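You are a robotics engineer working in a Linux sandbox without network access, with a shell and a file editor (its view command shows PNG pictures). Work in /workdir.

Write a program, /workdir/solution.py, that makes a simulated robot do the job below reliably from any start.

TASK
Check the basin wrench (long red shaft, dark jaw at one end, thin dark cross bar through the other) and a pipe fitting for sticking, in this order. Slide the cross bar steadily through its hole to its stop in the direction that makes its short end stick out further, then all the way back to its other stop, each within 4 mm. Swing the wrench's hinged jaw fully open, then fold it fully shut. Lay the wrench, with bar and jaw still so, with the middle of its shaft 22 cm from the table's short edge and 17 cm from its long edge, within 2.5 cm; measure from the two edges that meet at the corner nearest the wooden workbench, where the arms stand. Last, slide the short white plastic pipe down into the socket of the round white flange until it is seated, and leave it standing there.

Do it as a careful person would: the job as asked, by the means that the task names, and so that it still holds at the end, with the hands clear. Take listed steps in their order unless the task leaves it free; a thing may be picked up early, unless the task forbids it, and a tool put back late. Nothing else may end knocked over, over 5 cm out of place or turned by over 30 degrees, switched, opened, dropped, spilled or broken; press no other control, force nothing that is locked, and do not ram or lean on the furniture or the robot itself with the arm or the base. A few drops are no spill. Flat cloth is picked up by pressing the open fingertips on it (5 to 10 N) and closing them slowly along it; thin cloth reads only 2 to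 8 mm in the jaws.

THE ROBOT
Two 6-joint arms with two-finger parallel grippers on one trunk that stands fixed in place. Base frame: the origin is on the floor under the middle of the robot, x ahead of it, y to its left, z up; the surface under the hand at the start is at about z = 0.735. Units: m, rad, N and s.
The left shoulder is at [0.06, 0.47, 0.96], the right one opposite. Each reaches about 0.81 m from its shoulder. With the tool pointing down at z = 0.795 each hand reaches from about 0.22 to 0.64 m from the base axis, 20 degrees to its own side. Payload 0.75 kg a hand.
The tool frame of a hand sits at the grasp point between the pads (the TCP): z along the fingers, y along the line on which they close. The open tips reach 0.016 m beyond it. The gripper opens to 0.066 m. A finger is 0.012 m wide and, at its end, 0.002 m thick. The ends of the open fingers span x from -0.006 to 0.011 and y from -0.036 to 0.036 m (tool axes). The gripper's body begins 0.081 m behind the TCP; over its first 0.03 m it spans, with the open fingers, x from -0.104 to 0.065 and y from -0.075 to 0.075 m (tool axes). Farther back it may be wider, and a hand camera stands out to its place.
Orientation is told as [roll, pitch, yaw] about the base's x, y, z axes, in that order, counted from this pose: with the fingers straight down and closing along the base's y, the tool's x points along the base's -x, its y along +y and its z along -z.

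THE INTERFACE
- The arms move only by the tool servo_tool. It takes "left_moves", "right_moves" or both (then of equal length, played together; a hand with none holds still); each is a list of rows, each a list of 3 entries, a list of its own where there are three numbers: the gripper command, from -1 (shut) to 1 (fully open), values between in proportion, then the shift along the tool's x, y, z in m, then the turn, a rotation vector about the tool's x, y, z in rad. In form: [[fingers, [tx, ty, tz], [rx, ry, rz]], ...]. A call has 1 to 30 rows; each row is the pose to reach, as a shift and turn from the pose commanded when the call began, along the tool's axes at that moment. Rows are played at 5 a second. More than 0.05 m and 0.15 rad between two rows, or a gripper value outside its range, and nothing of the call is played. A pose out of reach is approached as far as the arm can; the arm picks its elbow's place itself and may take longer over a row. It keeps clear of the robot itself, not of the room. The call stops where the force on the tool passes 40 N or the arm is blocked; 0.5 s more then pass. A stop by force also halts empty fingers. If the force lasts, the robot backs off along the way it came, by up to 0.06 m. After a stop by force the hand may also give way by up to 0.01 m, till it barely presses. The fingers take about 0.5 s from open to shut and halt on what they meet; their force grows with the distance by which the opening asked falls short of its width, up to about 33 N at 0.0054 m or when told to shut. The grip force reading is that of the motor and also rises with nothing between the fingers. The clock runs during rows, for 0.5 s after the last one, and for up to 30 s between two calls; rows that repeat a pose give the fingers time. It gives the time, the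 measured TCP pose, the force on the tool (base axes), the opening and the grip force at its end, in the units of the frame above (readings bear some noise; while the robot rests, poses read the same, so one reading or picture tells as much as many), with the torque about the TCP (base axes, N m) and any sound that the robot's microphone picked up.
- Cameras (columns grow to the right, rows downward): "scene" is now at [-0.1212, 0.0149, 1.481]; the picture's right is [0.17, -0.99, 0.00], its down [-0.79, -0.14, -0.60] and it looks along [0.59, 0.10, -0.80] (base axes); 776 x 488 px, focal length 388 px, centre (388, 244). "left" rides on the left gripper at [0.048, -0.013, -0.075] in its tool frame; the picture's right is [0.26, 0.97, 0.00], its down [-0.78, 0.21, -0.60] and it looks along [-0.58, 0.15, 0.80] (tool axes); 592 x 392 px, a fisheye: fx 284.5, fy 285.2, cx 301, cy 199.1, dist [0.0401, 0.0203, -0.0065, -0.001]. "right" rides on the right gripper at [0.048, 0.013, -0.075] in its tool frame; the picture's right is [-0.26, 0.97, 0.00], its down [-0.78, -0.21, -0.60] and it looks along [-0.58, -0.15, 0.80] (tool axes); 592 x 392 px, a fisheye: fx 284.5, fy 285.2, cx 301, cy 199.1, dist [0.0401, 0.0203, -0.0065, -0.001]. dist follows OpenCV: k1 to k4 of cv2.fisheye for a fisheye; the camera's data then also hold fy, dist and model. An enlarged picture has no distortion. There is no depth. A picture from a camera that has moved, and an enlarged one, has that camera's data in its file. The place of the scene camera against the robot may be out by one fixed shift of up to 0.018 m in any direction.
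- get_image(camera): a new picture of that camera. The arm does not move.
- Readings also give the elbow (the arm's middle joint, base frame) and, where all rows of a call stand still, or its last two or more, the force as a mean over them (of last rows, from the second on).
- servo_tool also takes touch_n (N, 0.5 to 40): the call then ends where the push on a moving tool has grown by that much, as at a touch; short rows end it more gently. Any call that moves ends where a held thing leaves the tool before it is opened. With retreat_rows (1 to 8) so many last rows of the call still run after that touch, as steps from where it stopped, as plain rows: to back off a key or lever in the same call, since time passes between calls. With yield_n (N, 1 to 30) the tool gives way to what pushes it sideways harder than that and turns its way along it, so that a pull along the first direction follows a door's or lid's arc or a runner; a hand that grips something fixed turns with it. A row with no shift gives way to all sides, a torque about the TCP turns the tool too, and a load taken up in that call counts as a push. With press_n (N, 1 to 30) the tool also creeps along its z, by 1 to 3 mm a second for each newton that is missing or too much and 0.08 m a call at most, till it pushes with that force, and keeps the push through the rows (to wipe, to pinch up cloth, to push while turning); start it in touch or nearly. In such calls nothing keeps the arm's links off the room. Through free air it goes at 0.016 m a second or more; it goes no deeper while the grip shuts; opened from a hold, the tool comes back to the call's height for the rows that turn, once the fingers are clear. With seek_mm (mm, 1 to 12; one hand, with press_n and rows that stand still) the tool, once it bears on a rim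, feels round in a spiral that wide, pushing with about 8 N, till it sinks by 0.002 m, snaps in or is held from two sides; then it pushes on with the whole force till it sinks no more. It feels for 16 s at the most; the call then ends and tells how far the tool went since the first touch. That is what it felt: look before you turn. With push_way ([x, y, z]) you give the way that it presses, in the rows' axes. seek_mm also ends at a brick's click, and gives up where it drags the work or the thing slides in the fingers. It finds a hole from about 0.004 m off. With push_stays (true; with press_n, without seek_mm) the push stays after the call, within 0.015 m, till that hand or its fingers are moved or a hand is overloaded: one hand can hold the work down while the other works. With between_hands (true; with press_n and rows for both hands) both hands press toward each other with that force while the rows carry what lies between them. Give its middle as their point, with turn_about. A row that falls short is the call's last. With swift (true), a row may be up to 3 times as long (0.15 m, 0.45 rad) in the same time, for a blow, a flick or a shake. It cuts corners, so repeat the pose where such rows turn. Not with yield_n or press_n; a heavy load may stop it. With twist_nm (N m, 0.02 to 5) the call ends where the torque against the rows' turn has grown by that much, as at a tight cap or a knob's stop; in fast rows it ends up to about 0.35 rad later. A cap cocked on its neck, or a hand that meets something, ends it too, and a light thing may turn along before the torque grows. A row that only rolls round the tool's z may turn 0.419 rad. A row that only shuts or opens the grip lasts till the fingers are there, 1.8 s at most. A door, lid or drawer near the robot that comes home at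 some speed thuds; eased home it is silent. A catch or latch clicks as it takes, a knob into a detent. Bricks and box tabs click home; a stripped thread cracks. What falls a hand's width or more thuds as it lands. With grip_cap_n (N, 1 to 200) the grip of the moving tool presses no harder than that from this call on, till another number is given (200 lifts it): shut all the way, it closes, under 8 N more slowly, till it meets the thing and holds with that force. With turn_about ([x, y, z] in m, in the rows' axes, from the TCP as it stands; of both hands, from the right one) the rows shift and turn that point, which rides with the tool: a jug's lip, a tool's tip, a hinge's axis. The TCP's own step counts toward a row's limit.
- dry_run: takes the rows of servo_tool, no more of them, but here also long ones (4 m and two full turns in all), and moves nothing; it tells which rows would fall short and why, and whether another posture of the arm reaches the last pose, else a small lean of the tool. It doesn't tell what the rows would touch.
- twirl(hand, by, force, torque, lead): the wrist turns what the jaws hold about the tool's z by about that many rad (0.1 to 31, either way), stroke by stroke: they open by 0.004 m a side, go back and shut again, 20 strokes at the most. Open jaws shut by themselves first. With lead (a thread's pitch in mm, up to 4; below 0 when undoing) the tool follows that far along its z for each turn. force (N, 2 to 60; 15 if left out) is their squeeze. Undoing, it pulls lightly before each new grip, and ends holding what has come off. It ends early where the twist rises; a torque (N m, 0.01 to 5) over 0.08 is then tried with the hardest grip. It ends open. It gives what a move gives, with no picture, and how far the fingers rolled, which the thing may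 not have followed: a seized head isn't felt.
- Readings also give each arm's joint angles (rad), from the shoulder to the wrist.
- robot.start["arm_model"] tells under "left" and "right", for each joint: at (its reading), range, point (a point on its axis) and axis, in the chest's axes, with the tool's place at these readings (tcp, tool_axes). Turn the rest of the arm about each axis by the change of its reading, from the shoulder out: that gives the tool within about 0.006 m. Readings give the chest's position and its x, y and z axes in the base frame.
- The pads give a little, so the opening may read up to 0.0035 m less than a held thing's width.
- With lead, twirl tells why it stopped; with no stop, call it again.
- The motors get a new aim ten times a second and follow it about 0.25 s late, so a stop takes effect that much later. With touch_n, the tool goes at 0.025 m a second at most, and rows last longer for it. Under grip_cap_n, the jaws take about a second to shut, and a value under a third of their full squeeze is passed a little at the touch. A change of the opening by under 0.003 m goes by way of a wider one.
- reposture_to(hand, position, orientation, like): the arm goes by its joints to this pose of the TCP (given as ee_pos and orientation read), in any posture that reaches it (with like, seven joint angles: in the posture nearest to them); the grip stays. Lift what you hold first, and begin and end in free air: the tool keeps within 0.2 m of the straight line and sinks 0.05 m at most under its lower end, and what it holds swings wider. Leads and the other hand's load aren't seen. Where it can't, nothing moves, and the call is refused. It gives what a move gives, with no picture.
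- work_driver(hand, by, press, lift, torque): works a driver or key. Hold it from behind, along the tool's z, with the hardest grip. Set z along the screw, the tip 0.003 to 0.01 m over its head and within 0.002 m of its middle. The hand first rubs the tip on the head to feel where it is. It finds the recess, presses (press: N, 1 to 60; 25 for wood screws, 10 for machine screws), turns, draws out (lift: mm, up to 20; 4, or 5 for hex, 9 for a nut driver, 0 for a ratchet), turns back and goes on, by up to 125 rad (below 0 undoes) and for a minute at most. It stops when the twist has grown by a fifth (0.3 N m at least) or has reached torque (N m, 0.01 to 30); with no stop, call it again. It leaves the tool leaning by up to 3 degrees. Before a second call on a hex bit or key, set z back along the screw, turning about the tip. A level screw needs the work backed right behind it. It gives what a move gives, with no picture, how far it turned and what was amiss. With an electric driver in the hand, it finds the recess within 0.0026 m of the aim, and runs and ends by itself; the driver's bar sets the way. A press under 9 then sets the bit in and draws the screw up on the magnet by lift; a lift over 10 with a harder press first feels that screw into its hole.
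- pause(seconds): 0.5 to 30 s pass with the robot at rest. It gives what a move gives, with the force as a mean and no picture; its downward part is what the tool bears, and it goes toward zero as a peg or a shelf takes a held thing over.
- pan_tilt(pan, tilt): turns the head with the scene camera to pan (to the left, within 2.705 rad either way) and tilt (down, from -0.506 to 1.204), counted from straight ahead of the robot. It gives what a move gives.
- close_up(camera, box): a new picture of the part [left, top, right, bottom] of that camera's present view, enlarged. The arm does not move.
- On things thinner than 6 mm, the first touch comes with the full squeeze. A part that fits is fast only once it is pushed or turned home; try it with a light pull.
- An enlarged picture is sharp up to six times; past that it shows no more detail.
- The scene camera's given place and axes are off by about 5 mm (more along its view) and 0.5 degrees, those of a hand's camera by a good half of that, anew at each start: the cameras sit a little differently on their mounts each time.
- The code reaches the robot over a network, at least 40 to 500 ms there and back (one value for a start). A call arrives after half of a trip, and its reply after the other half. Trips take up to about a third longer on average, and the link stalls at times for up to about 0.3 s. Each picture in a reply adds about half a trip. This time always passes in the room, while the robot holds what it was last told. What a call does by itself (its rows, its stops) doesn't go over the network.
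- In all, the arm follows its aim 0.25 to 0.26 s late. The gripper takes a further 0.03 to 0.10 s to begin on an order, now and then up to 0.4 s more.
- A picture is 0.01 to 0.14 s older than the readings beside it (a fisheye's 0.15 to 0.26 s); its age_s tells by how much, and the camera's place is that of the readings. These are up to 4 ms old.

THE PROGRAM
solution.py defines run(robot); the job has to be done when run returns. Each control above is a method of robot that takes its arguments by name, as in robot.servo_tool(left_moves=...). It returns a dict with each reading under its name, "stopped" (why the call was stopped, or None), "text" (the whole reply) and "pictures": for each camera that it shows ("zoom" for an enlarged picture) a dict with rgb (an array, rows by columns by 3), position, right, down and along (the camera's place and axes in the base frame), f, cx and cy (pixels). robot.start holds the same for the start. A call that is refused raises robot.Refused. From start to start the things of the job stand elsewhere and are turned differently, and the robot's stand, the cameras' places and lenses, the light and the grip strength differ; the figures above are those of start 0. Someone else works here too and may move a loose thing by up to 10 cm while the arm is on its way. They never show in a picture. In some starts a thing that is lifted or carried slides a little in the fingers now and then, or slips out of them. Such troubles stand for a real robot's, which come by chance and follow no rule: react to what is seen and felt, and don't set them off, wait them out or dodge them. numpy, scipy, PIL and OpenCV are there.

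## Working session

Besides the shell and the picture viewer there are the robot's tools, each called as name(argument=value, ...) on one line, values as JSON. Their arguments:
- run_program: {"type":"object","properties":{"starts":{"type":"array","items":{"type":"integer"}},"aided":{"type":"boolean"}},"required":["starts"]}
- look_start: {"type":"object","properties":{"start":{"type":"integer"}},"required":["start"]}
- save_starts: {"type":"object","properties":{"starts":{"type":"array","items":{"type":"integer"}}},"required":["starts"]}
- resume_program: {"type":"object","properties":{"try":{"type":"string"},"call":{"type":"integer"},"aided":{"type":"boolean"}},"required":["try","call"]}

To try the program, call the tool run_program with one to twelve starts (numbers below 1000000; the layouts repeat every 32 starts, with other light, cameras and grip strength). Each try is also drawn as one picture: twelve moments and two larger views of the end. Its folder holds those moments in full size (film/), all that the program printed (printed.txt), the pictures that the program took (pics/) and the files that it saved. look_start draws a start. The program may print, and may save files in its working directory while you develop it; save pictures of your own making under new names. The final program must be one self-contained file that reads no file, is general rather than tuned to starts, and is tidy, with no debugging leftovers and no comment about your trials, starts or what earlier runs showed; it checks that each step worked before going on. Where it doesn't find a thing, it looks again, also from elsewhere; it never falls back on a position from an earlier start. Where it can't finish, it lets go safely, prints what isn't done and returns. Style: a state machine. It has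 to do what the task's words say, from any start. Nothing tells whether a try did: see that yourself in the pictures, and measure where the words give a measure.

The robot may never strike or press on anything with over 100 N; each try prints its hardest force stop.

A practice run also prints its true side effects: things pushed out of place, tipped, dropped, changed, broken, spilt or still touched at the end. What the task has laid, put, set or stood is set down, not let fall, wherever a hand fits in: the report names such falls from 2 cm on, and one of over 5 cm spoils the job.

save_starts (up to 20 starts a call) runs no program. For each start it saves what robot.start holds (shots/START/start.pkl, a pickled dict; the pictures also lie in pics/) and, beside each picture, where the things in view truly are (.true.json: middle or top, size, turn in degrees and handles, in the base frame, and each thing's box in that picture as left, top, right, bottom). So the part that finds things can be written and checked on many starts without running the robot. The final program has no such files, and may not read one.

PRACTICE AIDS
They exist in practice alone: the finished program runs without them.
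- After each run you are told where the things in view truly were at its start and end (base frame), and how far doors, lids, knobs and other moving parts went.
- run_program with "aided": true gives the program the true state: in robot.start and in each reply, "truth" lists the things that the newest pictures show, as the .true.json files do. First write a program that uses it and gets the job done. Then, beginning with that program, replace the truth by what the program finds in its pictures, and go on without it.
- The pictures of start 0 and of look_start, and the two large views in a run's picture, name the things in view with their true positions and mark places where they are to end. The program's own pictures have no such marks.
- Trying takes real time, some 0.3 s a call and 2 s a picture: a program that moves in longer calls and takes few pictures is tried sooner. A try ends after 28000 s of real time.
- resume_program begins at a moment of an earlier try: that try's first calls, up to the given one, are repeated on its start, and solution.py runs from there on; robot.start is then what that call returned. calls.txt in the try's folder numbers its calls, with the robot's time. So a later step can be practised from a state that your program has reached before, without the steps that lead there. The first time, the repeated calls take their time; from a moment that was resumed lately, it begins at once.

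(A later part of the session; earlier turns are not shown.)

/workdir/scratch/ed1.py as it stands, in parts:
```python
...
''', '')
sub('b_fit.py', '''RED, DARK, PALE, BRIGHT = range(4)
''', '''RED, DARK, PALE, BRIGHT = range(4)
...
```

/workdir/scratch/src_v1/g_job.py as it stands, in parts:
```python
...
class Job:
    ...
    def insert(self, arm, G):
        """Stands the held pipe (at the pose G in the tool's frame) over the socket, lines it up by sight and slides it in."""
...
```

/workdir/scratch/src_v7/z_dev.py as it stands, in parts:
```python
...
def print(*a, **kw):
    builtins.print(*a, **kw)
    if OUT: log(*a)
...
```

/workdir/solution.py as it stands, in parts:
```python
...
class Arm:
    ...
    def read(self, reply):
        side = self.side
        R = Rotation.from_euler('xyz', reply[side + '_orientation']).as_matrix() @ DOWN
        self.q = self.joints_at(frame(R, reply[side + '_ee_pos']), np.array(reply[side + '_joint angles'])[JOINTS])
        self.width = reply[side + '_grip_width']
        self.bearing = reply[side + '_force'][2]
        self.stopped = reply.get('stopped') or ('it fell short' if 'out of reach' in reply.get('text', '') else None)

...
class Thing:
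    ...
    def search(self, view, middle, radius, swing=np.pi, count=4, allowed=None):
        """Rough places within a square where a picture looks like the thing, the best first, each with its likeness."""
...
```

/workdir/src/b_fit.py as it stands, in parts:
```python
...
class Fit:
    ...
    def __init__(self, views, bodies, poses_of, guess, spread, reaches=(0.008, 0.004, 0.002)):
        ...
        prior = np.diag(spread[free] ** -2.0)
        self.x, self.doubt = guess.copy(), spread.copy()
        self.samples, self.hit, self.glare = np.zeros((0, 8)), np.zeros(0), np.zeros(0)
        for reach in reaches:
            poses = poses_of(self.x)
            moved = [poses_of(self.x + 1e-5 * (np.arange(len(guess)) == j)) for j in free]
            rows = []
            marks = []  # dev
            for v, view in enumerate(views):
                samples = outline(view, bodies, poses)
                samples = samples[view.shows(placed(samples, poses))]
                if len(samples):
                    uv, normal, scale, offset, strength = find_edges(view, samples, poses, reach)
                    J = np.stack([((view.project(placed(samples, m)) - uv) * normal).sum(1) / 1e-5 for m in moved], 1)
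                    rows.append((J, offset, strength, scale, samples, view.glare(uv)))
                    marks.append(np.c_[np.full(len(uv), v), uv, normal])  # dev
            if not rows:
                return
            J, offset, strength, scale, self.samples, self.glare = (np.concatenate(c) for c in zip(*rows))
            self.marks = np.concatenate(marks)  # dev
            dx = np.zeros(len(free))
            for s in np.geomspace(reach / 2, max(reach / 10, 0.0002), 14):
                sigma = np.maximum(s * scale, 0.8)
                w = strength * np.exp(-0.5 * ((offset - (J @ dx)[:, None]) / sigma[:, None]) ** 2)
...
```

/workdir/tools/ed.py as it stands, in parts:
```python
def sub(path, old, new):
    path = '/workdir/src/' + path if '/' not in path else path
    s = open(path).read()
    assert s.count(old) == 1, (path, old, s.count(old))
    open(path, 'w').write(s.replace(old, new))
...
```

```bash
cd /workdir; cat src/e_bench.py src/f_plan.py
```

```text
# ---------------------------------------------------------------- the table as the scene camera sees it

GOAL_FROM_EDGES = np.array([0.22, 0.17])
MAP_MIDDLE, MAP_CELLS, MAP_CELL = np.array([0.45, 0.0]), 330, 0.002
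LOW_CLUTTER = 0.025


def signed_distance(mask):
    mask = mask.astype(np.uint8)
    return (cv2.distanceTransform(1 - mask, cv2.DIST_L2, 5) - cv2.distanceTransform(mask, cv2.DIST_L2, 5)) * MAP_CELL


def large(mask, area):
    """Those patches of a map that are larger than this."""
    _, patches, stats, _ = cv2.connectedComponentsWithStats(mask)
    return (stats[:, cv2.CC_STAT_AREA] * MAP_CELL ** 2 > area)[patches] & (patches > 0)


class Bench:
    """The table, the job's things on it, and a map of all else that lies there."""

    def __init__(self, robot):
        self.robot = robot
        self.table, self.wrench, self.pipe, self.flange = Table(), Wrench(), Pipe(), Flange()
        self.things = [self.wrench, self.flange, self.pipe]
        self.whole = self.middles = self.goal = self.clutter = None
        self.lift = 0.0

    def look(self, middle=None, half=0.0):
        size = self.robot.start['pictures']['scene']['rgb'].shape[1::-1]
        box = [0, 0, *size]
        if middle is not None:
            uv = self.whole.project(np.c_[middle[:2] + TABLE_CORNERS * half, np.full(4, TABLE)])
            box = np.r_[np.clip(uv.min(0), 0, np.subtract(size, 60)), np.clip(uv.max(0), 60, size)].round().astype(int).tolist()
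        view = View(self.robot.close_up(camera='scene', box=box)['pictures']['zoom'])
        view.pose = shifted(view.told, Z * self.lift)
        view.blind = view.hit(view.pixels(), STAND_TOP)[..., 0] < STAND_FRONT + 0.005
        return view

    def tiles(self):
        return [self.look(middle, (0.25, 0.3)) for middle in self.middles]

    def find_table(self, pan):
        def before_robot(places, yaws):
            return places[..., 0] - TABLE_HALF[0] * abs(np.cos(yaws)) - TABLE_HALF[1] * abs(np.sin(yaws)) > -0.1

        self.robot.pan_tilt(pan=pan, tilt=0.85)
        self.middles = [turn(Z * pan) @ [0.43, y, 0] for y in (0, -0.3, 0.3)]
        self.whole = self.look()
        found = self.table.sightings([self.whole], np.array([0.6, 0]), 0.8, allowed=before_robot)
        if not found or found[0][1].support() < 0.4:
            raise Trouble('the table is not found')
        self.table.x = found[0][1].x

    def find_goal(self, tiles):
        """Corrects the camera's height by the wrench's length, then measures off the goal from the corner nearest the robot.
        A jaw that seems a little open is more likely a wrong length."""
        wrench, table = self.wrench, self.table
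        view = self.look(wrench.x, wrench.size + 0.01)
        pixel, trials = view.project(wrench.x[:3]), []
        for lift in np.arange(-0.03, 0.031, 0.004):
            view.pose = shifted(view.told, Z * lift)
            for _, fit in wrench.sightings([view], view.hit(pixel, wrench.x[2]), 0.015, 0.03, count=2)[:1]:
                fit = wrench.refined([view], fit)
                trials.append((fit.support() - 0.6 * min(abs(fit.x[ANGLE]), 0.25), lift, fit.x))
        score, lift, x = max(trials, key=first_of, default=(0, None, None))
        if score < wrench.least_support - 0.15:
            raise Trouble('the wrench is unclear')
        view.pose = shifted(view.told, Z * lift)
        fit = Fit([view], wrench.bodies, wrench.poses, x, np.r_[0.01, 0.01, 0.005, wrench.spread[3:5], 0.005], (0.002, 0.001))
        self.lift, wrench.x = lift + x[2] - fit.x[2], np.r_[fit.x[:2], x[2], fit.x[3:]]
        for view in [self.whole] + tiles:
            view.pose = shifted(view.told, Z * self.lift)
        table.x = table.fit([self.whole] + tiles, table.x).x
        corner = min(TABLE_CORNERS, key=lambda c: norm(apply(table.pose, [*c * TABLE_HALF, 0])[:2]))
        self.goal = apply(table.pose, [*corner * (TABLE_HALF - GOAL_FROM_EDGES), 0])
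        log('table', table.x.round(4), round(float(fit.support()), 2), 'lift', round(self.lift, 4), 'goal', self.goal.round(4))  # dev

    def on_table(self, places, yaws):
        return self.table.inside(places) > 0

    def confirm(self, thing):
        """Tells whether a close picture shows the thing at its last known place."""
        return thing.placed and thing.track([self.look(thing.x, thing.size + 0.01)])

    def find(self, thing, views, middles, radius):
        """Searches pictures for a thing, and takes the best place. The scene camera is not believed against a hand's."""
        found = [(score, fit, view) for view, middle in zip(views, middles)
                 for score, fit in thing.sightings([view], middle, radius, allowed=self.on_table)]
        log('   find', thing.name, [(round(float(s), 2), round(float(f.support()), 2), f.x[:2].round(3).tolist()) for s, f, _ in sorted(found, key=first_of, reverse=True)[:5]])  # dev
        for score, fit, view in sorted(found, key=first_of, reverse=True):
            believed = view.joints is not None or not thing.refuted(fit.x)
            if believed and score > thing.least_score and thing.merit(view, fit) > thing.least_support:
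                thing.adopt([view], fit)
                thing.placed = True
                return True
        return False

    def map_clutter(self, views):
        """Maps the distance to whatever else lies on the table, and to the big dark things, which are tall and overhang their shadows.
        A clear wrapping shows only as a slight dimming round its contents."""
        size = 2 * MAP_CELLS + 1
        busy, dim, dark, black, own, shade = np.zeros((6, size, size), np.uint8)
        for view in views:
            rgb, shown = view.from_above(MAP_MIDDLE, MAP_CELLS, MAP_CELL, TABLE)
            L = (np.log(rgb + 6.0) - np.log(view.white + 6.0)).astype(np.float32)
            light = L.mean(2)
            sharp = np.abs(light - cv2.GaussianBlur(light, (0, 0), 1.5)) > 0.09
            busy |= shown & (sharp | (np.ptp(L, axis=2) > 0.6) | (light < -1.7))
            dim |= shown & (np.abs(light - cv2.dilate(cv2.blur(light, (5, 5)), np.ones((41, 41))) + 0.32) < 0.17)
            dark |= shown & (L.max(2) < -0.8)
            black |= shown & (light < -1.6)
        for x, y, top, radius in np.vstack([thing.discs() for thing in self.things]):
            for point in views[0].hit(views[0].project([[x, y, TABLE], [x, y, top]]), TABLE):
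                cv2.circle(own, self.cells(point).tolist(), int((radius + 0.009) / MAP_CELL), 1, -1)
                cv2.circle(shade, self.cells(point).tolist(), int((radius + 0.008 + 0.7 * (top - TABLE)) / MAP_CELL), 1, -1)
        s = np.arange(-MAP_CELLS, MAP_CELLS + 1) * MAP_CELL
        busy &= self.table.inside(np.dstack(np.meshgrid(s, s)) + MAP_MIDDLE) > 0.022
        low = large(cv2.morphologyEx(busy * (1 - shade), cv2.MORPH_CLOSE, np.ones((5, 5))), 0.0001)
        low |= (signed_distance(low) < 0.014) & (busy > own)
        low |= (signed_distance(low) < 0.026) & (cv2.morphologyEx(dim, cv2.MORPH_OPEN, np.ones((4, 4))) > shade)
        dark |= signed_distance(cv2.medianBlur(black * low, 11)) < 0.012
        dark = large(cv2.medianBlur(dark * (1 - own) * (signed_distance(low) < 0.035), 11), 0.008)
        tall = signed_distance(signed_distance(dark) < 0.03) < -0.028
        self.clutter = [(signed_distance(low) + 0.003, LOW_CLUTTER), (signed_distance(tall), TALL_CLUTTER)]

    def cells(self, points):
        return np.clip(np.round((points[..., :2] - MAP_MIDDLE) / MAP_CELL).astype(int) + MAP_CELLS, 0, 2 * MAP_CELLS)

    def clutter_gap(self, discs):
        """How far discs (x, y, the height of their bottom, radius) keep from the clutter."""
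        c, r = self.cells(discs).T
        return min(np.maximum(distance[r, c] - discs[:, 3], discs[:, 2] - TABLE - top).min() for distance, top in self.clutter)

    def crowding(self, discs, *but):
        """Grows as discs near the clutter or the job's things."""
        others = np.vstack([np.zeros((0, 4))] + [thing.discs() for thing in self.things if thing not in but])
        return 0.5 * nearness(self.clutter_gap(discs)) + nearness(disc_gap(discs, others))

    def exposure(self, discs):
        """Grows as a thing nears the table's rim or goes out of sight behind the robot's stand."""
        rim = (self.table.inside(discs) - discs[:, 3]).min()
        return nearness((rim - 0.01) / 4) + 0.3 * nearness((discs[:, 0].min() - STAND_FRONT - 0.02) / 4)


def disc_gap(discs, others):
    apart = norm(discs[:, None, :2] - others[:, :2]) - discs[:, None, 3] - others[:, 3]
    return np.maximum(apart, discs[:, None, 2] - others[:, 2]).min(initial=1.0)


def nearness(distance):
    return max(0.0, 1 - distance / 0.006) ** 2


# ---------------------------------------------------------------- choosing grips and places

HOVER, LOW_LIFT, HIGH_LIFT = 0.055, 0.018, 0.046
TIP_FLOOR = TABLE + 0.0025
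ENTRY_TILT = 0.25
HAND_DISCS = np.array([(x, y, -0.081) for x in np.linspace(-0.094, 0.055, 5) for y in np.linspace(-0.065, 0.065, 5)])

Grip = collections.namedtuple('Grip', 'point closing opening width floor leans rolls')
Plan = collections.namedtuple('Plan', 'cost arm thing part grip hold')
NO_PLAN = Plan(np.inf, *[None] * 5)

BAR_GRIPS = [Grip((-0.1206, -0.0225, -0.001), 0.1, 0.030, 0.0089, TIP_FLOOR + 0.001, (0, -0.15, 0.15), (0, -0.12, 0.12))]
JAW_GRIPS = [Grip((-0.001, -0.028, 0), 0, 0.044, 0.026, TIP_FLOOR + 0.001, (0, -0.2, 0.2, -0.4, 0.4), (0, -0.15, 0.15))]
SHAFT_GRIPS = [Grip((x, 0, 0), np.pi / 2, 0.030, 0.016, TIP_FLOOR - 0.0005, (0, -0.25, 0.25, -0.45, 0.45), (0,))
               for x in (0, -0.008, 0.008)]
BOSS_GRIPS = [Grip((0, 0, 0.022), closing, 0.05, 0.031, TABLE + 0.011, (0, -0.3, 0.3, -0.55, 0.55), (0,))
              for closing in np.arange(0, 3.1, np.pi / 6)]
PIPE_GRIPS = [Grip((0, 0, 0), np.pi / 2, 0.042, 0.0195, TIP_FLOOR - 0.0005, (0, -0.25, 0.25, -0.5, 0.5), (0, -0.15, 0.15))]
SEATING_GRIPS = [PIPE_GRIPS[0]._replace(point=(x, 0, 0), leans=(-0.4, -0.55, -0.7)) for x in (-0.018, 0.018)]
CARRYING_GRIPS = {Wrench: SHAFT_GRIPS, Flange: BOSS_GRIPS, Pipe: PIPE_GRIPS}


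def pinch(point, closing, lean, roll, grip):
    """The tool's pose with the point between the fingers and their lowest corner at the grip's floor."""
    R = turn(Z * (closing - np.pi / 2)) @ turn(X * roll) @ turn(Y * lean) @ DOWN
    lowest = min(R[2] @ [x, y * grip.opening / 2, 0] for x in (-0.005, 0.005) for y in (-1, 1))
    depth = (point[2] + lowest - grip.floor) / -R[2, 2]
    return frame(R, point - R @ [0.004, 0, TIP - depth])


def pinches(part, grip):
    """The ways to take a grip of a part that lies at this pose, each with a cost for its slant."""
    point = apply(part, grip.point)
    for flip, lean, roll in itertools.product((0, np.pi), grip.leans, grip.rolls):
        yield 0.6 * abs(lean) + 2.5 * abs(roll), pinch(point, yaw_of(part) + grip.closing + flip, lean, roll, grip)


def hand_discs(T, opening):
    """The room that the open fingers and the hand's body take."""
    fingers = [(0.003, side * (opening / 2 + out), z, radius) for side in (-1, 1)
               for out, z, radius in ((0.001, TIP, 0.005), (0.003, TIP - 0.008, 0.007), (0.006, TIP - 0.02, 0.01))]
    discs = np.vstack([fingers, np.c_[HAND_DISCS, np.full(len(HAND_DISCS), 0.012)]])
    return np.c_[apply(T, discs[:, :3]), discs[:, 3]]


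def raised(T, height):
    return shifted(T, Z * height)


def bar_stroke(x, T, slide):
    return between(T, shifted(T, turn(Z * x[3]) @ Y * (x[4] - slide)), 0.0018)


def jaw_stroke(x, T, angle):
    pivot = apply(flat_frame(*x[:4]), JAW_PIVOT)
    return [swung(T, pivot, Z * a) for a in np.linspace(0, angle - x[5], int(abs(angle - x[5]) / 0.05) + 2)[1:]]


def stand_gap(discs):
    return (discs[:, 0] - discs[:, 3]).min() - STAND_FRONT


def route(thing, target, n):
    """A thing's places on its way to a target. The way bows out where it would pass close by the robot's stand."""
    s = np.linspace(0, 1, n + 1)[1:]
    way = thing.x + np.outer(s, target - thing.x)
    if min(thing.x[0], target[0]) - thing.size < STAND_FRONT + 0.03:
        way[:, 0] += np.clip([0.03 - stand_gap(thing.discs(x)) for x in way], 0, 0.15 * np.minimum(s, 1 - s))
    return way


def carried(thing, target, T, step, angle):
    """The tool's poses that take a thing along its route, from a grip at T."""
    n = int(max(norm((target - thing.x)[:2]) / step, abs(target[3] - thing.x[3]) / angle)) + 1
    return [flat_frame(*x[:4]) @ inv(thing.pose) @ T for x in route(thing, target, n)]


def upright(place, azimuth):
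    """The pose of the pipe with its +x end down at a place."""
    R = turn(Z * azimuth)
    return frame(np.array([-Z, R @ Y, R @ X]).T, place + Z * PIPE_LENGTH / 2)


def heading(T):
    """The level way in which the fingers point."""
    return unit(T[:3, 2] * [1, 1, 0])


def past_socket(T):
    """The tool's pose, from the one T with the pipe seated, at which its camera sees the whole socket in front of the pipe."""
    return shifted(T, heading(T) * 0.022 + Z * 0.045)


def cheapest(options, rough, *finer, most=250):
    """The option with the least sum of costs, and that sum. The finer costs are reckoned only while an option may still win."""
    best, least = None, np.inf
    for cost, option in sorted(((rough(option), option) for option in options), key=first_of)[:most]:
        for more in finer:
            if cost < least - 0.05:
                cost += more(option)
            else:
                break
        else:
            if cost < least:
                best, least = option, cost
    return least, best


class Planner:
    """Weighs arms, grips and places. A cost under 1 is easy; over 2, something is in the way or hard to reach."""

    def __init__(self, bench, arms):
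        self.bench, self.arms = bench, arms
        self.tried, self.blocked = [], []

    def grudge(self, arm, T):
        return sum(other is arm and norm(gap(T, F) * [10, 10, 10, 1, 1, 1]) < 0.2 for other, F in self.tried) * 0.6

    def plan(self, thing, x, body, grips, motion, more=None):
        """The best arm and grip for a motion, which gives the tool's poses that follow the pose of the grip.
        A further cost may be given as a function of the arm and that pose."""
        part = thing.poses(x)[body]

        def reach(option):
            arm, grip, _, T = option
            poses = motion(T)
            return arm.cost([raised(T, HOVER), T] + poses + [raised(poses[-1], HOVER)]) + self.grudge(arm, T)

        def room(option):
            _, grip, _, T = option
            return self.bench.crowding(np.vstack([hand_discs(P, grip.opening) for P in [T] + motion(T)]), thing)

        def rest(option):
            return more(option[0], option[3]) if more else 0.0

        options = [(arm, grip, slant + 0.03 * k, T) for k, grip in enumerate(grips) for slant, T in pinches(part, grip) for arm in self.arms]
        cost, option = cheapest(options, lambda option: option[2], reach, room, rest)
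        if option is None:
            return NO_PLAN
        arm, grip, _, T = option
        return Plan(cost, arm, thing, body, grip, inv(part) @ T)

    def sliding(self, x, slide):
        wrench = self.bench.wrench
        plan = self.plan(wrench, x, 1, BAR_GRIPS, lambda T: bar_stroke(x, T, slide)[-1:])
        swept = wrench.discs(np.r_[x[:4], slide, x[5]], top=False)[len(wrench.room[0]):-len(wrench.room[2])]
        return plan._replace(cost=plan.cost + 0.5 * self.bench.crowding(swept, wrench))

    def swinging(self, x, angle):
        return self.plan(self.bench.wrench, x, 2, JAW_GRIPS, lambda T: jaw_stroke(x, T, angle)[::-6][::-1])

    def lifting(self, x):
        wrench = self.bench.wrench
        return self.plan(wrench, x, 0, SHAFT_GRIPS[:1], lambda T: [T], lambda arm, T: 2.5 * (not arm.can_carry([T, raised(T, LOW_LIFT)], wrench.weight)))

    def passages(self, thing, target):
        """The costs and heights for taking a thing past all that lies on its way to a place, the best first. At no height it is drawn."""
        way = np.vstack([thing.discs(x, top=False) for x in route(thing, target, 11)])
        stand = nearness((stand_gap(way) - 0.004) / 2)
        return sorted((extra + self.bench.crowding(way + [0, 0, lift - 0.008, 0], thing) + self.blocked.count((thing, lift)), lift)
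                      for lift, extra in ((LOW_LIFT, 0.2 * stand), (HIGH_LIFT, 0.6 + stand), (0, 1.0)))

    def passage(self, thing, target, passages, arm, T):
        """The best of these passages that an arm has the strength for, from a grip at T."""
        way = [T] + carried(thing, target, T, 0.05, 0.3)
        return next((cost, lift) for cost, lift in passages if not lift or arm.can_carry([T] + [raised(P, lift) for P in way], thing.weight))

    def carrying(self, thing, target):
        """The plan for carrying a thing; its cost leaves out that of the best passage."""
        passages = self.passages(thing, target)
        return self.plan(thing, thing.x, 0, CARRYING_GRIPS[type(thing)], lambda T: carried(thing, target, T, 0.15, 0.8),
                         lambda arm, T: self.passage(thing, target, passages, arm, T)[0] - passages[0][0])

    def seat(self, arm, hold):
        """The cost and the tool's pose for seating the pipe, with the tool at this pose in the pipe's frame."""
        bench, seat = self.bench, self.bench.flange.x[:3] + Z * PLATE_TOP

        def reach(T):
            tilted = raised(swung(T, seat, np.cross(Z, heading(T)) * ENTRY_TILT), BOSS_TOP)
            return arm.cost([past_socket(T), tilted, T, T @ frame(p=-Z * HOVER)])

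        down = np.eye(4) if hold[0, 2] > 0 else flat_frame(0, 0, 0, np.pi)
        poses = [upright(seat, a) @ down @ hold for a in np.arange(-np.pi, np.pi, 0.17)]
        return cheapest(poses, lambda T: abs(wrap(np.arctan2(T[1, 2], T[0, 2]) - arm.azimuth(T[:3, 3]))) * 0.2,
                        lambda T: 2 * nearness((apply(T, HAND_BODY)[:, 2].min() - TABLE - 0.008) / 4),
                        reach, lambda T: bench.crowding(hand_discs(T, 0.03), bench.pipe), most=16)

    def seating_cost(self):
        """A function that gives the plan for seating the pipe from a place."""
        known = {}

        def seating(x):
            def afterwards(arm, T):
                hold = inv(flat_frame(*x[:4])) @ T
                key = arm.side, round(abs(hold[0, 2]), 2), round(hold[0, 3] * np.sign(hold[0, 2]), 2)
                if key not in known:
                    known[key] = self.seat(arm, hold)[0]
                return known[key]

            return self.plan(self.bench.pipe, x, 0, SEATING_GRIPS, lambda T: [T], afterwards)

        return seating

    def places(self, thing, middle, radius, step, swing):
        s = np.arange(-(radius // step), radius // step + 1) * step
        turns = np.arange(-(swing // 0.2), swing // 0.2 + 1) * 0.2
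        return [np.r_[middle[:2] + (dx, dy), thing.x[2], thing.x[3] + a, thing.x[4:]]
                for dx, dy, a in itertools.product(s, s, turns) if np.hypot(dx, dy) <= radius]

    def effort(self, thing, x):
        return 2 * norm((x - thing.x)[:2]) + 0.2 * abs(x[3] - thing.x[3])

    def free_place(self, thing, options, avoid, *finer, but=(), margin=0.006):
        """The cost and the best of these places to carry a thing to, clear of all else and of the discs to avoid."""
        bench = self.bench

        def rough(x):
            discs = thing.discs(x, top=False) + [0, 0, 0, margin]
            return self.effort(thing, x) + bench.exposure(discs) + bench.crowding(discs, thing, *but) + nearness(disc_gap(discs, avoid))

        return cheapest(options, rough, lambda x: self.passages(thing, x)[0][0], *finer, lambda x: self.carrying(thing, x).cost)

    def berth(self, flange_home):
        """How the wrench is to lie at the goal. Being in the way counts against the pipe's and the flange's present places."""
        bench = self.bench
        wrench, pipe, flange = bench.wrench, bench.pipe, bench.flange

        def rough(x):
            discs = wrench.discs(x, top=False)
            in_way = disc_gap(discs, flange.discs())
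            shift = max(0.0, PLATE_RADIUS + 0.008 - (norm(discs[:, :2] - flange_home[:2]) - discs[:, 3]).min())
            return (self.effort(wrench, x) + (norm(x[:2] - bench.goal[:2]) / 0.012) ** 2 + 0.1 * bench.exposure(discs)
                    + nearness(bench.clutter_gap(discs)) + min(1.0, nearness(disc_gap(discs, pipe.discs()) - 0.006))
                    + min(nearness(in_way - 0.002), 1 + (shift / 0.032) ** 4))

        def reach(x):
            move, passages = flat_frame(*x[:4]) @ inv(wrench.pose), self.passages(wrench, x)
            ways = [(slant, arm, T) for slant, T in pinches(wrench.pose, SHAFT_GRIPS[0]) for arm in self.arms]
            return cheapest(ways, first_of, lambda way: way[1].cost([way[2], move @ way[2]]),
                            lambda way: self.passage(wrench, x, passages, *way[1:])[0])[0]

        return cheapest(self.places(wrench, bench.goal, 0.0121, 0.004, 1.3), rough, reach)
```

```bash
cd /workdir; cp -r src scratch/src_v8; cat src/z_dev.py; tools/build.sh final; wc -l solution.py; cat > tools/unused.py <<'EOF'
import ast, collections, builtins, re
src = open('solution.py').read()
tree = ast.parse(src)
defs = collections.defaultdict(list)
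uses = collections.Counter()
for n in ast.walk(tree):
    if isinstance(n, (ast.FunctionDef, ast.ClassDef)):
        defs[n.name].append(n.lineno)
    elif isinstance(n, ast.Name):
        if isinstance(n.ctx, ast.Store): defs[n.id].append(n.lineno)
        else: uses[n.id] += 1
    elif isinstance(n, ast.Attribute):
        if isinstance(n.ctx, ast.Store): defs[n.attr].append(n.lineno)
        else: uses[n.attr] += 1
    elif isinstance(n, ast.alias):
        defs[n.asname or n.name].append(0)
    elif isinstance(n, ast.arg):
        defs[n.arg].append(n.lineno)
print('unused', {k: v for k, v in defs.items() if not uses[k] and not k.startswith('__') and k != '_'})
names = {n.id for n in ast.walk(tree) if isinstance(n, ast.Name) and isinstance(n.ctx, ast.Load)}
print('undefined', [k for k in names if k not in defs and not hasattr(builtins, k)])
# locals assigned but never read within the function
for f in ast.walk(tree):
    if isinstance(f, ast.FunctionDef):
        st = {n.id for n in ast.walk(f) if isinstance(n, ast.Name) and isinstance(n.ctx, ast.Store)} | {a.arg for a in f.args.args}
        ld = {n.id for n in ast.walk(f) if isinstance(n, ast.Name) and isinstance(n.ctx, ast.Load)}
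        u = st - ld - {'_', 'self'}
        if u: print('local unused', f.name, u)
for i, l in enumerate(src.split('\n'), 1):
    if re.search(r'\b(log|keep|checkpoint|report|Spy|marks|truth|dev|open\()', l): print(i, l)
print('longest line', max(map(len, src.split('\n'))))
EOF
python3 tools/unused.py
```

```text
import pickle
np.set_printoptions(suppress=True, linewidth=200)
import builtins
def log(*a):
    if OUT: builtins.print(*a, file=OUT[0], flush=True)
    else: builtins.print(*a)
def print(*a, **kw):
    builtins.print(*a, **kw)
    if OUT: log(*a)
OUT = []
def truth(reply, name):
    for t in reply.get('truth', []):
        if t['name'] == name: return t
class Spy:
    def __init__(s, robot): s.r = robot; s.start = robot.start; s.Refused = robot.Refused; s.n = 0; s.last = robot.start; s.f = open('trace.txt', 'w'); OUT[:] = [open('out.txt', 'w')]
    def __getattr__(s, name):
        def call(**kw):
            r = getattr(s.r, name)(**kw); s.n += 1; s.last = r; report(s)
            side = 'left' if 'left_moves' in kw or kw.get('hand') == 'left' else 'right'
            opts = {k: (np.degrees(v).round().astype(int).tolist() if k == 'like' else v) for k, v in kw.items() if not k.endswith('_moves') and k not in ('position', 'orientation')}
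            extra = [l for l in r['text'].split('\n') if not l.startswith(('t:', 'left_', 'right_', 'chest', 'head', 'left joints', 'right joints'))]
            s.f.write(f"{s.n} {name} {opts} t={r.get('t')} " + (f"{side} p={r[side+'_ee_pos']} o={r[side+'_orientation']} F={r[side+'_force']} T={r[side+'_ft_torque']} w={r[side+'_grip_width']} g={r[side+'_grasp_force']} " if 'left_ee_pos' in r else '') + ' | '.join(extra)[:400] + '\n'); s.f.flush()
            return r
        return call
def state(reply):
    w, b, j = (truth(reply, n) for n in ('basin wrench', 'wrench cross bar', 'wrench jaw'))
    return f"W {w and (w['centre'], w['yaw'], w['tilt'])} bar {b and b['now']} jaw {j and j['now']}"

SEEN = {}
KEPT = []
def report(robot):
    for t in robot.last.get('truth', []): SEEN[t['name']] = t
    if not SEEN: return ''
    now = {t['name'] for t in robot.last.get('truth', [])}
    def g(n, f): return (f(SEEN[n]) + ('' if n in now else '?')) if n in SEEN else '-'
    pose = lambda t: '%d,%d,%d y%d t%d' % (*[round(c * 1000) for c in t['centre']], t['yaw'], t['tilt'])
    return ' | '.join(['W ' + g('basin wrench', pose), g('wrench cross bar', lambda t: str(t['now'])), g('wrench jaw', lambda t: str(t['now'])),
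                       'P ' + g('white pipe stub', pose), 'F ' + g('socket flange', pose)])
def meta(view):
    d = {k: v for k, v in view.__dict__.items() if k not in ('rgb', 'features', 'blind')}
    d['blind'] = None if view.blind is None else np.packbits(view.blind)
    d['sum'] = int(view.rgb.astype(np.int64).sum())
    return d
def keep(kind, views, **kw):
    KEPT.append({'kind': kind, 'views': [meta(v) for v in views], 'truth': copy.deepcopy(SEEN), **copy.deepcopy(kw)})
def save_kept():
    pickle.dump(KEPT, open('log.pkl', 'wb'))
import os
class Pk(pickle.Pickler):
    def persistent_id(s, o):
        if isinstance(o, Spy): return 'robot'
        if isinstance(o, type) and globals().get(o.__name__) is o and o.__module__ == Job.__module__: return 'c:' + o.__name__
class Unpk(pickle.Unpickler):
    def persistent_load(s, p): return s.robot if p == 'robot' else globals()[p[2:]]
def checkpoint(job, name, **kw):
    if 'truth' not in job.robot.start or name in ('set_up', 'calibrate', 'recover'): return
    job.bench.whole.features = None
    with open('ck_%03d_%s.pkl' % (job.robot.n, name), 'wb') as f:
        Pk(f).dump({'job': job, 'name': name, 'n': job.robot.n, 'start': job.robot.start, 'seen': SEEN, **kw})
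def restore(robot, path):
    u = Unpk(open(path, 'rb')); u.robot = robot; D = u.load()
    robot.n, robot.start = D['n'], D['start']; SEEN.update(D['seen'])
    return D
1880 solution.py
unused {}
undefined ['trouble']
local unused __init__ {'v'}
local unused merit {'view'}
local unused adopt {'views'}
local unused merit {'view'}
local unused on_table {'yaws'}
local unused reach {'grip'}
190     L = np.log(cv2.GaussianBlur(rgb.astype(np.float32), (0, 0), 1.0) + 6)
474         """How far the hand keeps from the robot's stand and the arm's own foot."""
609             pixels = np.sign(pixels) * softness * np.sqrt(np.log1p((pixels / softness) ** 2))
653     keep = np.flatnonzero(ok)[::max(1, int(ok.sum()) // 80)]
654     return a[keep], b[keep]
721         L = np.log(rgb + 6.0) - np.log(white + 6.0)
883         L = np.log(rgb + 6.0) - np.log(white + 6.0)
989         L = np.log(rgb + 6.0) - np.log(white + 6.0)
1101             L = (np.log(rgb + 6.0) - np.log(view.white + 6.0)).astype(np.float32)
1126         """How far discs (x, y, the height of their bottom, radius) keep from the clutter."""
1469             marks = [(thing, thing.x) for thing in (self.wrench, self.flange) if bench.confirm(thing)]
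1476             self.line_up(arm, views, [thing for thing, x in marks if bench.confirm(thing) and norm((thing.x - x)[:2]) < 0.003])
1677         """Tells, and keeps in mind, whether the scene camera shows the pipe seated."""
longest line 153
```

```bash
cd /workdir; python3 - <<'EOF'
import sys; sys.path.insert(0,'tools')
from ed import *
sub('b_fit.py', "for v, view in enumerate(views):", "for view in views:")
sub('b_fit.py', "np.full(len(uv), v), uv, normal])  # dev", "np.full(len(uv), views.index(view)), uv, normal])  # dev")
sub('f_plan.py', "            arm, grip, _, T = option\n            poses = motion(T)", "            arm, _, _, T = option\n            poses = motion(T)")
EOF
tools/build.sh final; python3 tools/unused.py | head -8; head -20 solution.py; tail -30 solution.py
```

```text
unused {}
undefined ['trouble']
local unused merit {'view'}
local unused adopt {'views'}
local unused merit {'view'}
local unused on_table {'yaws'}
190     L = np.log(cv2.GaussianBlur(rgb.astype(np.float32), (0, 0), 1.0) + 6)
474         """How far the hand keeps from the robot's stand and the arm's own foot."""
import collections
import copy
import itertools

import cv2
import numpy as np
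from scipy.optimize import least_squares
from scipy.spatial.transform import Rotation

X, Y, Z = np.eye(3)
DOWN = np.diag([-1.0, 1.0, -1.0])
TABLE = 0.735


class Trouble(Exception):
    """A step did not go as it should."""


# ---------------------------------------------------------------- geometry

                   for dx, dy in itertools.product(np.arange(-2, 3) * 0.005, repeat=2)), key=lambda f: f.support(0) + f.support(1))
        if fit.support(0) + fit.support(1) < least:
            raise Trouble('the flange is not where it was')
        return fit.x

    def free_hands(self):
        """Sets down what a hand holds, opens the fingers and lifts them clear."""
        held, self.in_hand = self.in_hand, None
        if held is not None and held[0].arm.width > held[0].grip.width - 0.004:
            plan, T = held
            arm = plan.arm
            load = apply(inv(plan.hold), np.vstack([part[0] for part in plan.thing.bodies[0]]))
            if (arm.pose @ inv(plan.hold))[2, 2] < 0.8:
                arm.go(raised(arm.pose, 0.04), 0.005)
                arm.travel(raised(T, 0.03), 0.045, load)
            arm.go(raised(T, max(0.0, arm.pose[2, 3] - T[2, 3])), 0.01)
            arm.go(T, 0.003, free=False)
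        for arm in self.out:
            if arm.fingers < 1:
                self.let_go(arm, max(arm.width + 0.015, 0.03))


def held_frame(G, T):
    """The held pipe's pose in the tool's frame, with +x toward the end that is down at the tool's pose T, and y along the tool's."""
    axis = G[:3, 0] * -np.sign((T @ G)[2, 0])
    return frame(np.array([axis, Y, np.cross(axis, Y)]).T, G[:3, 3])


def run(robot):
    Job(robot).run()
```

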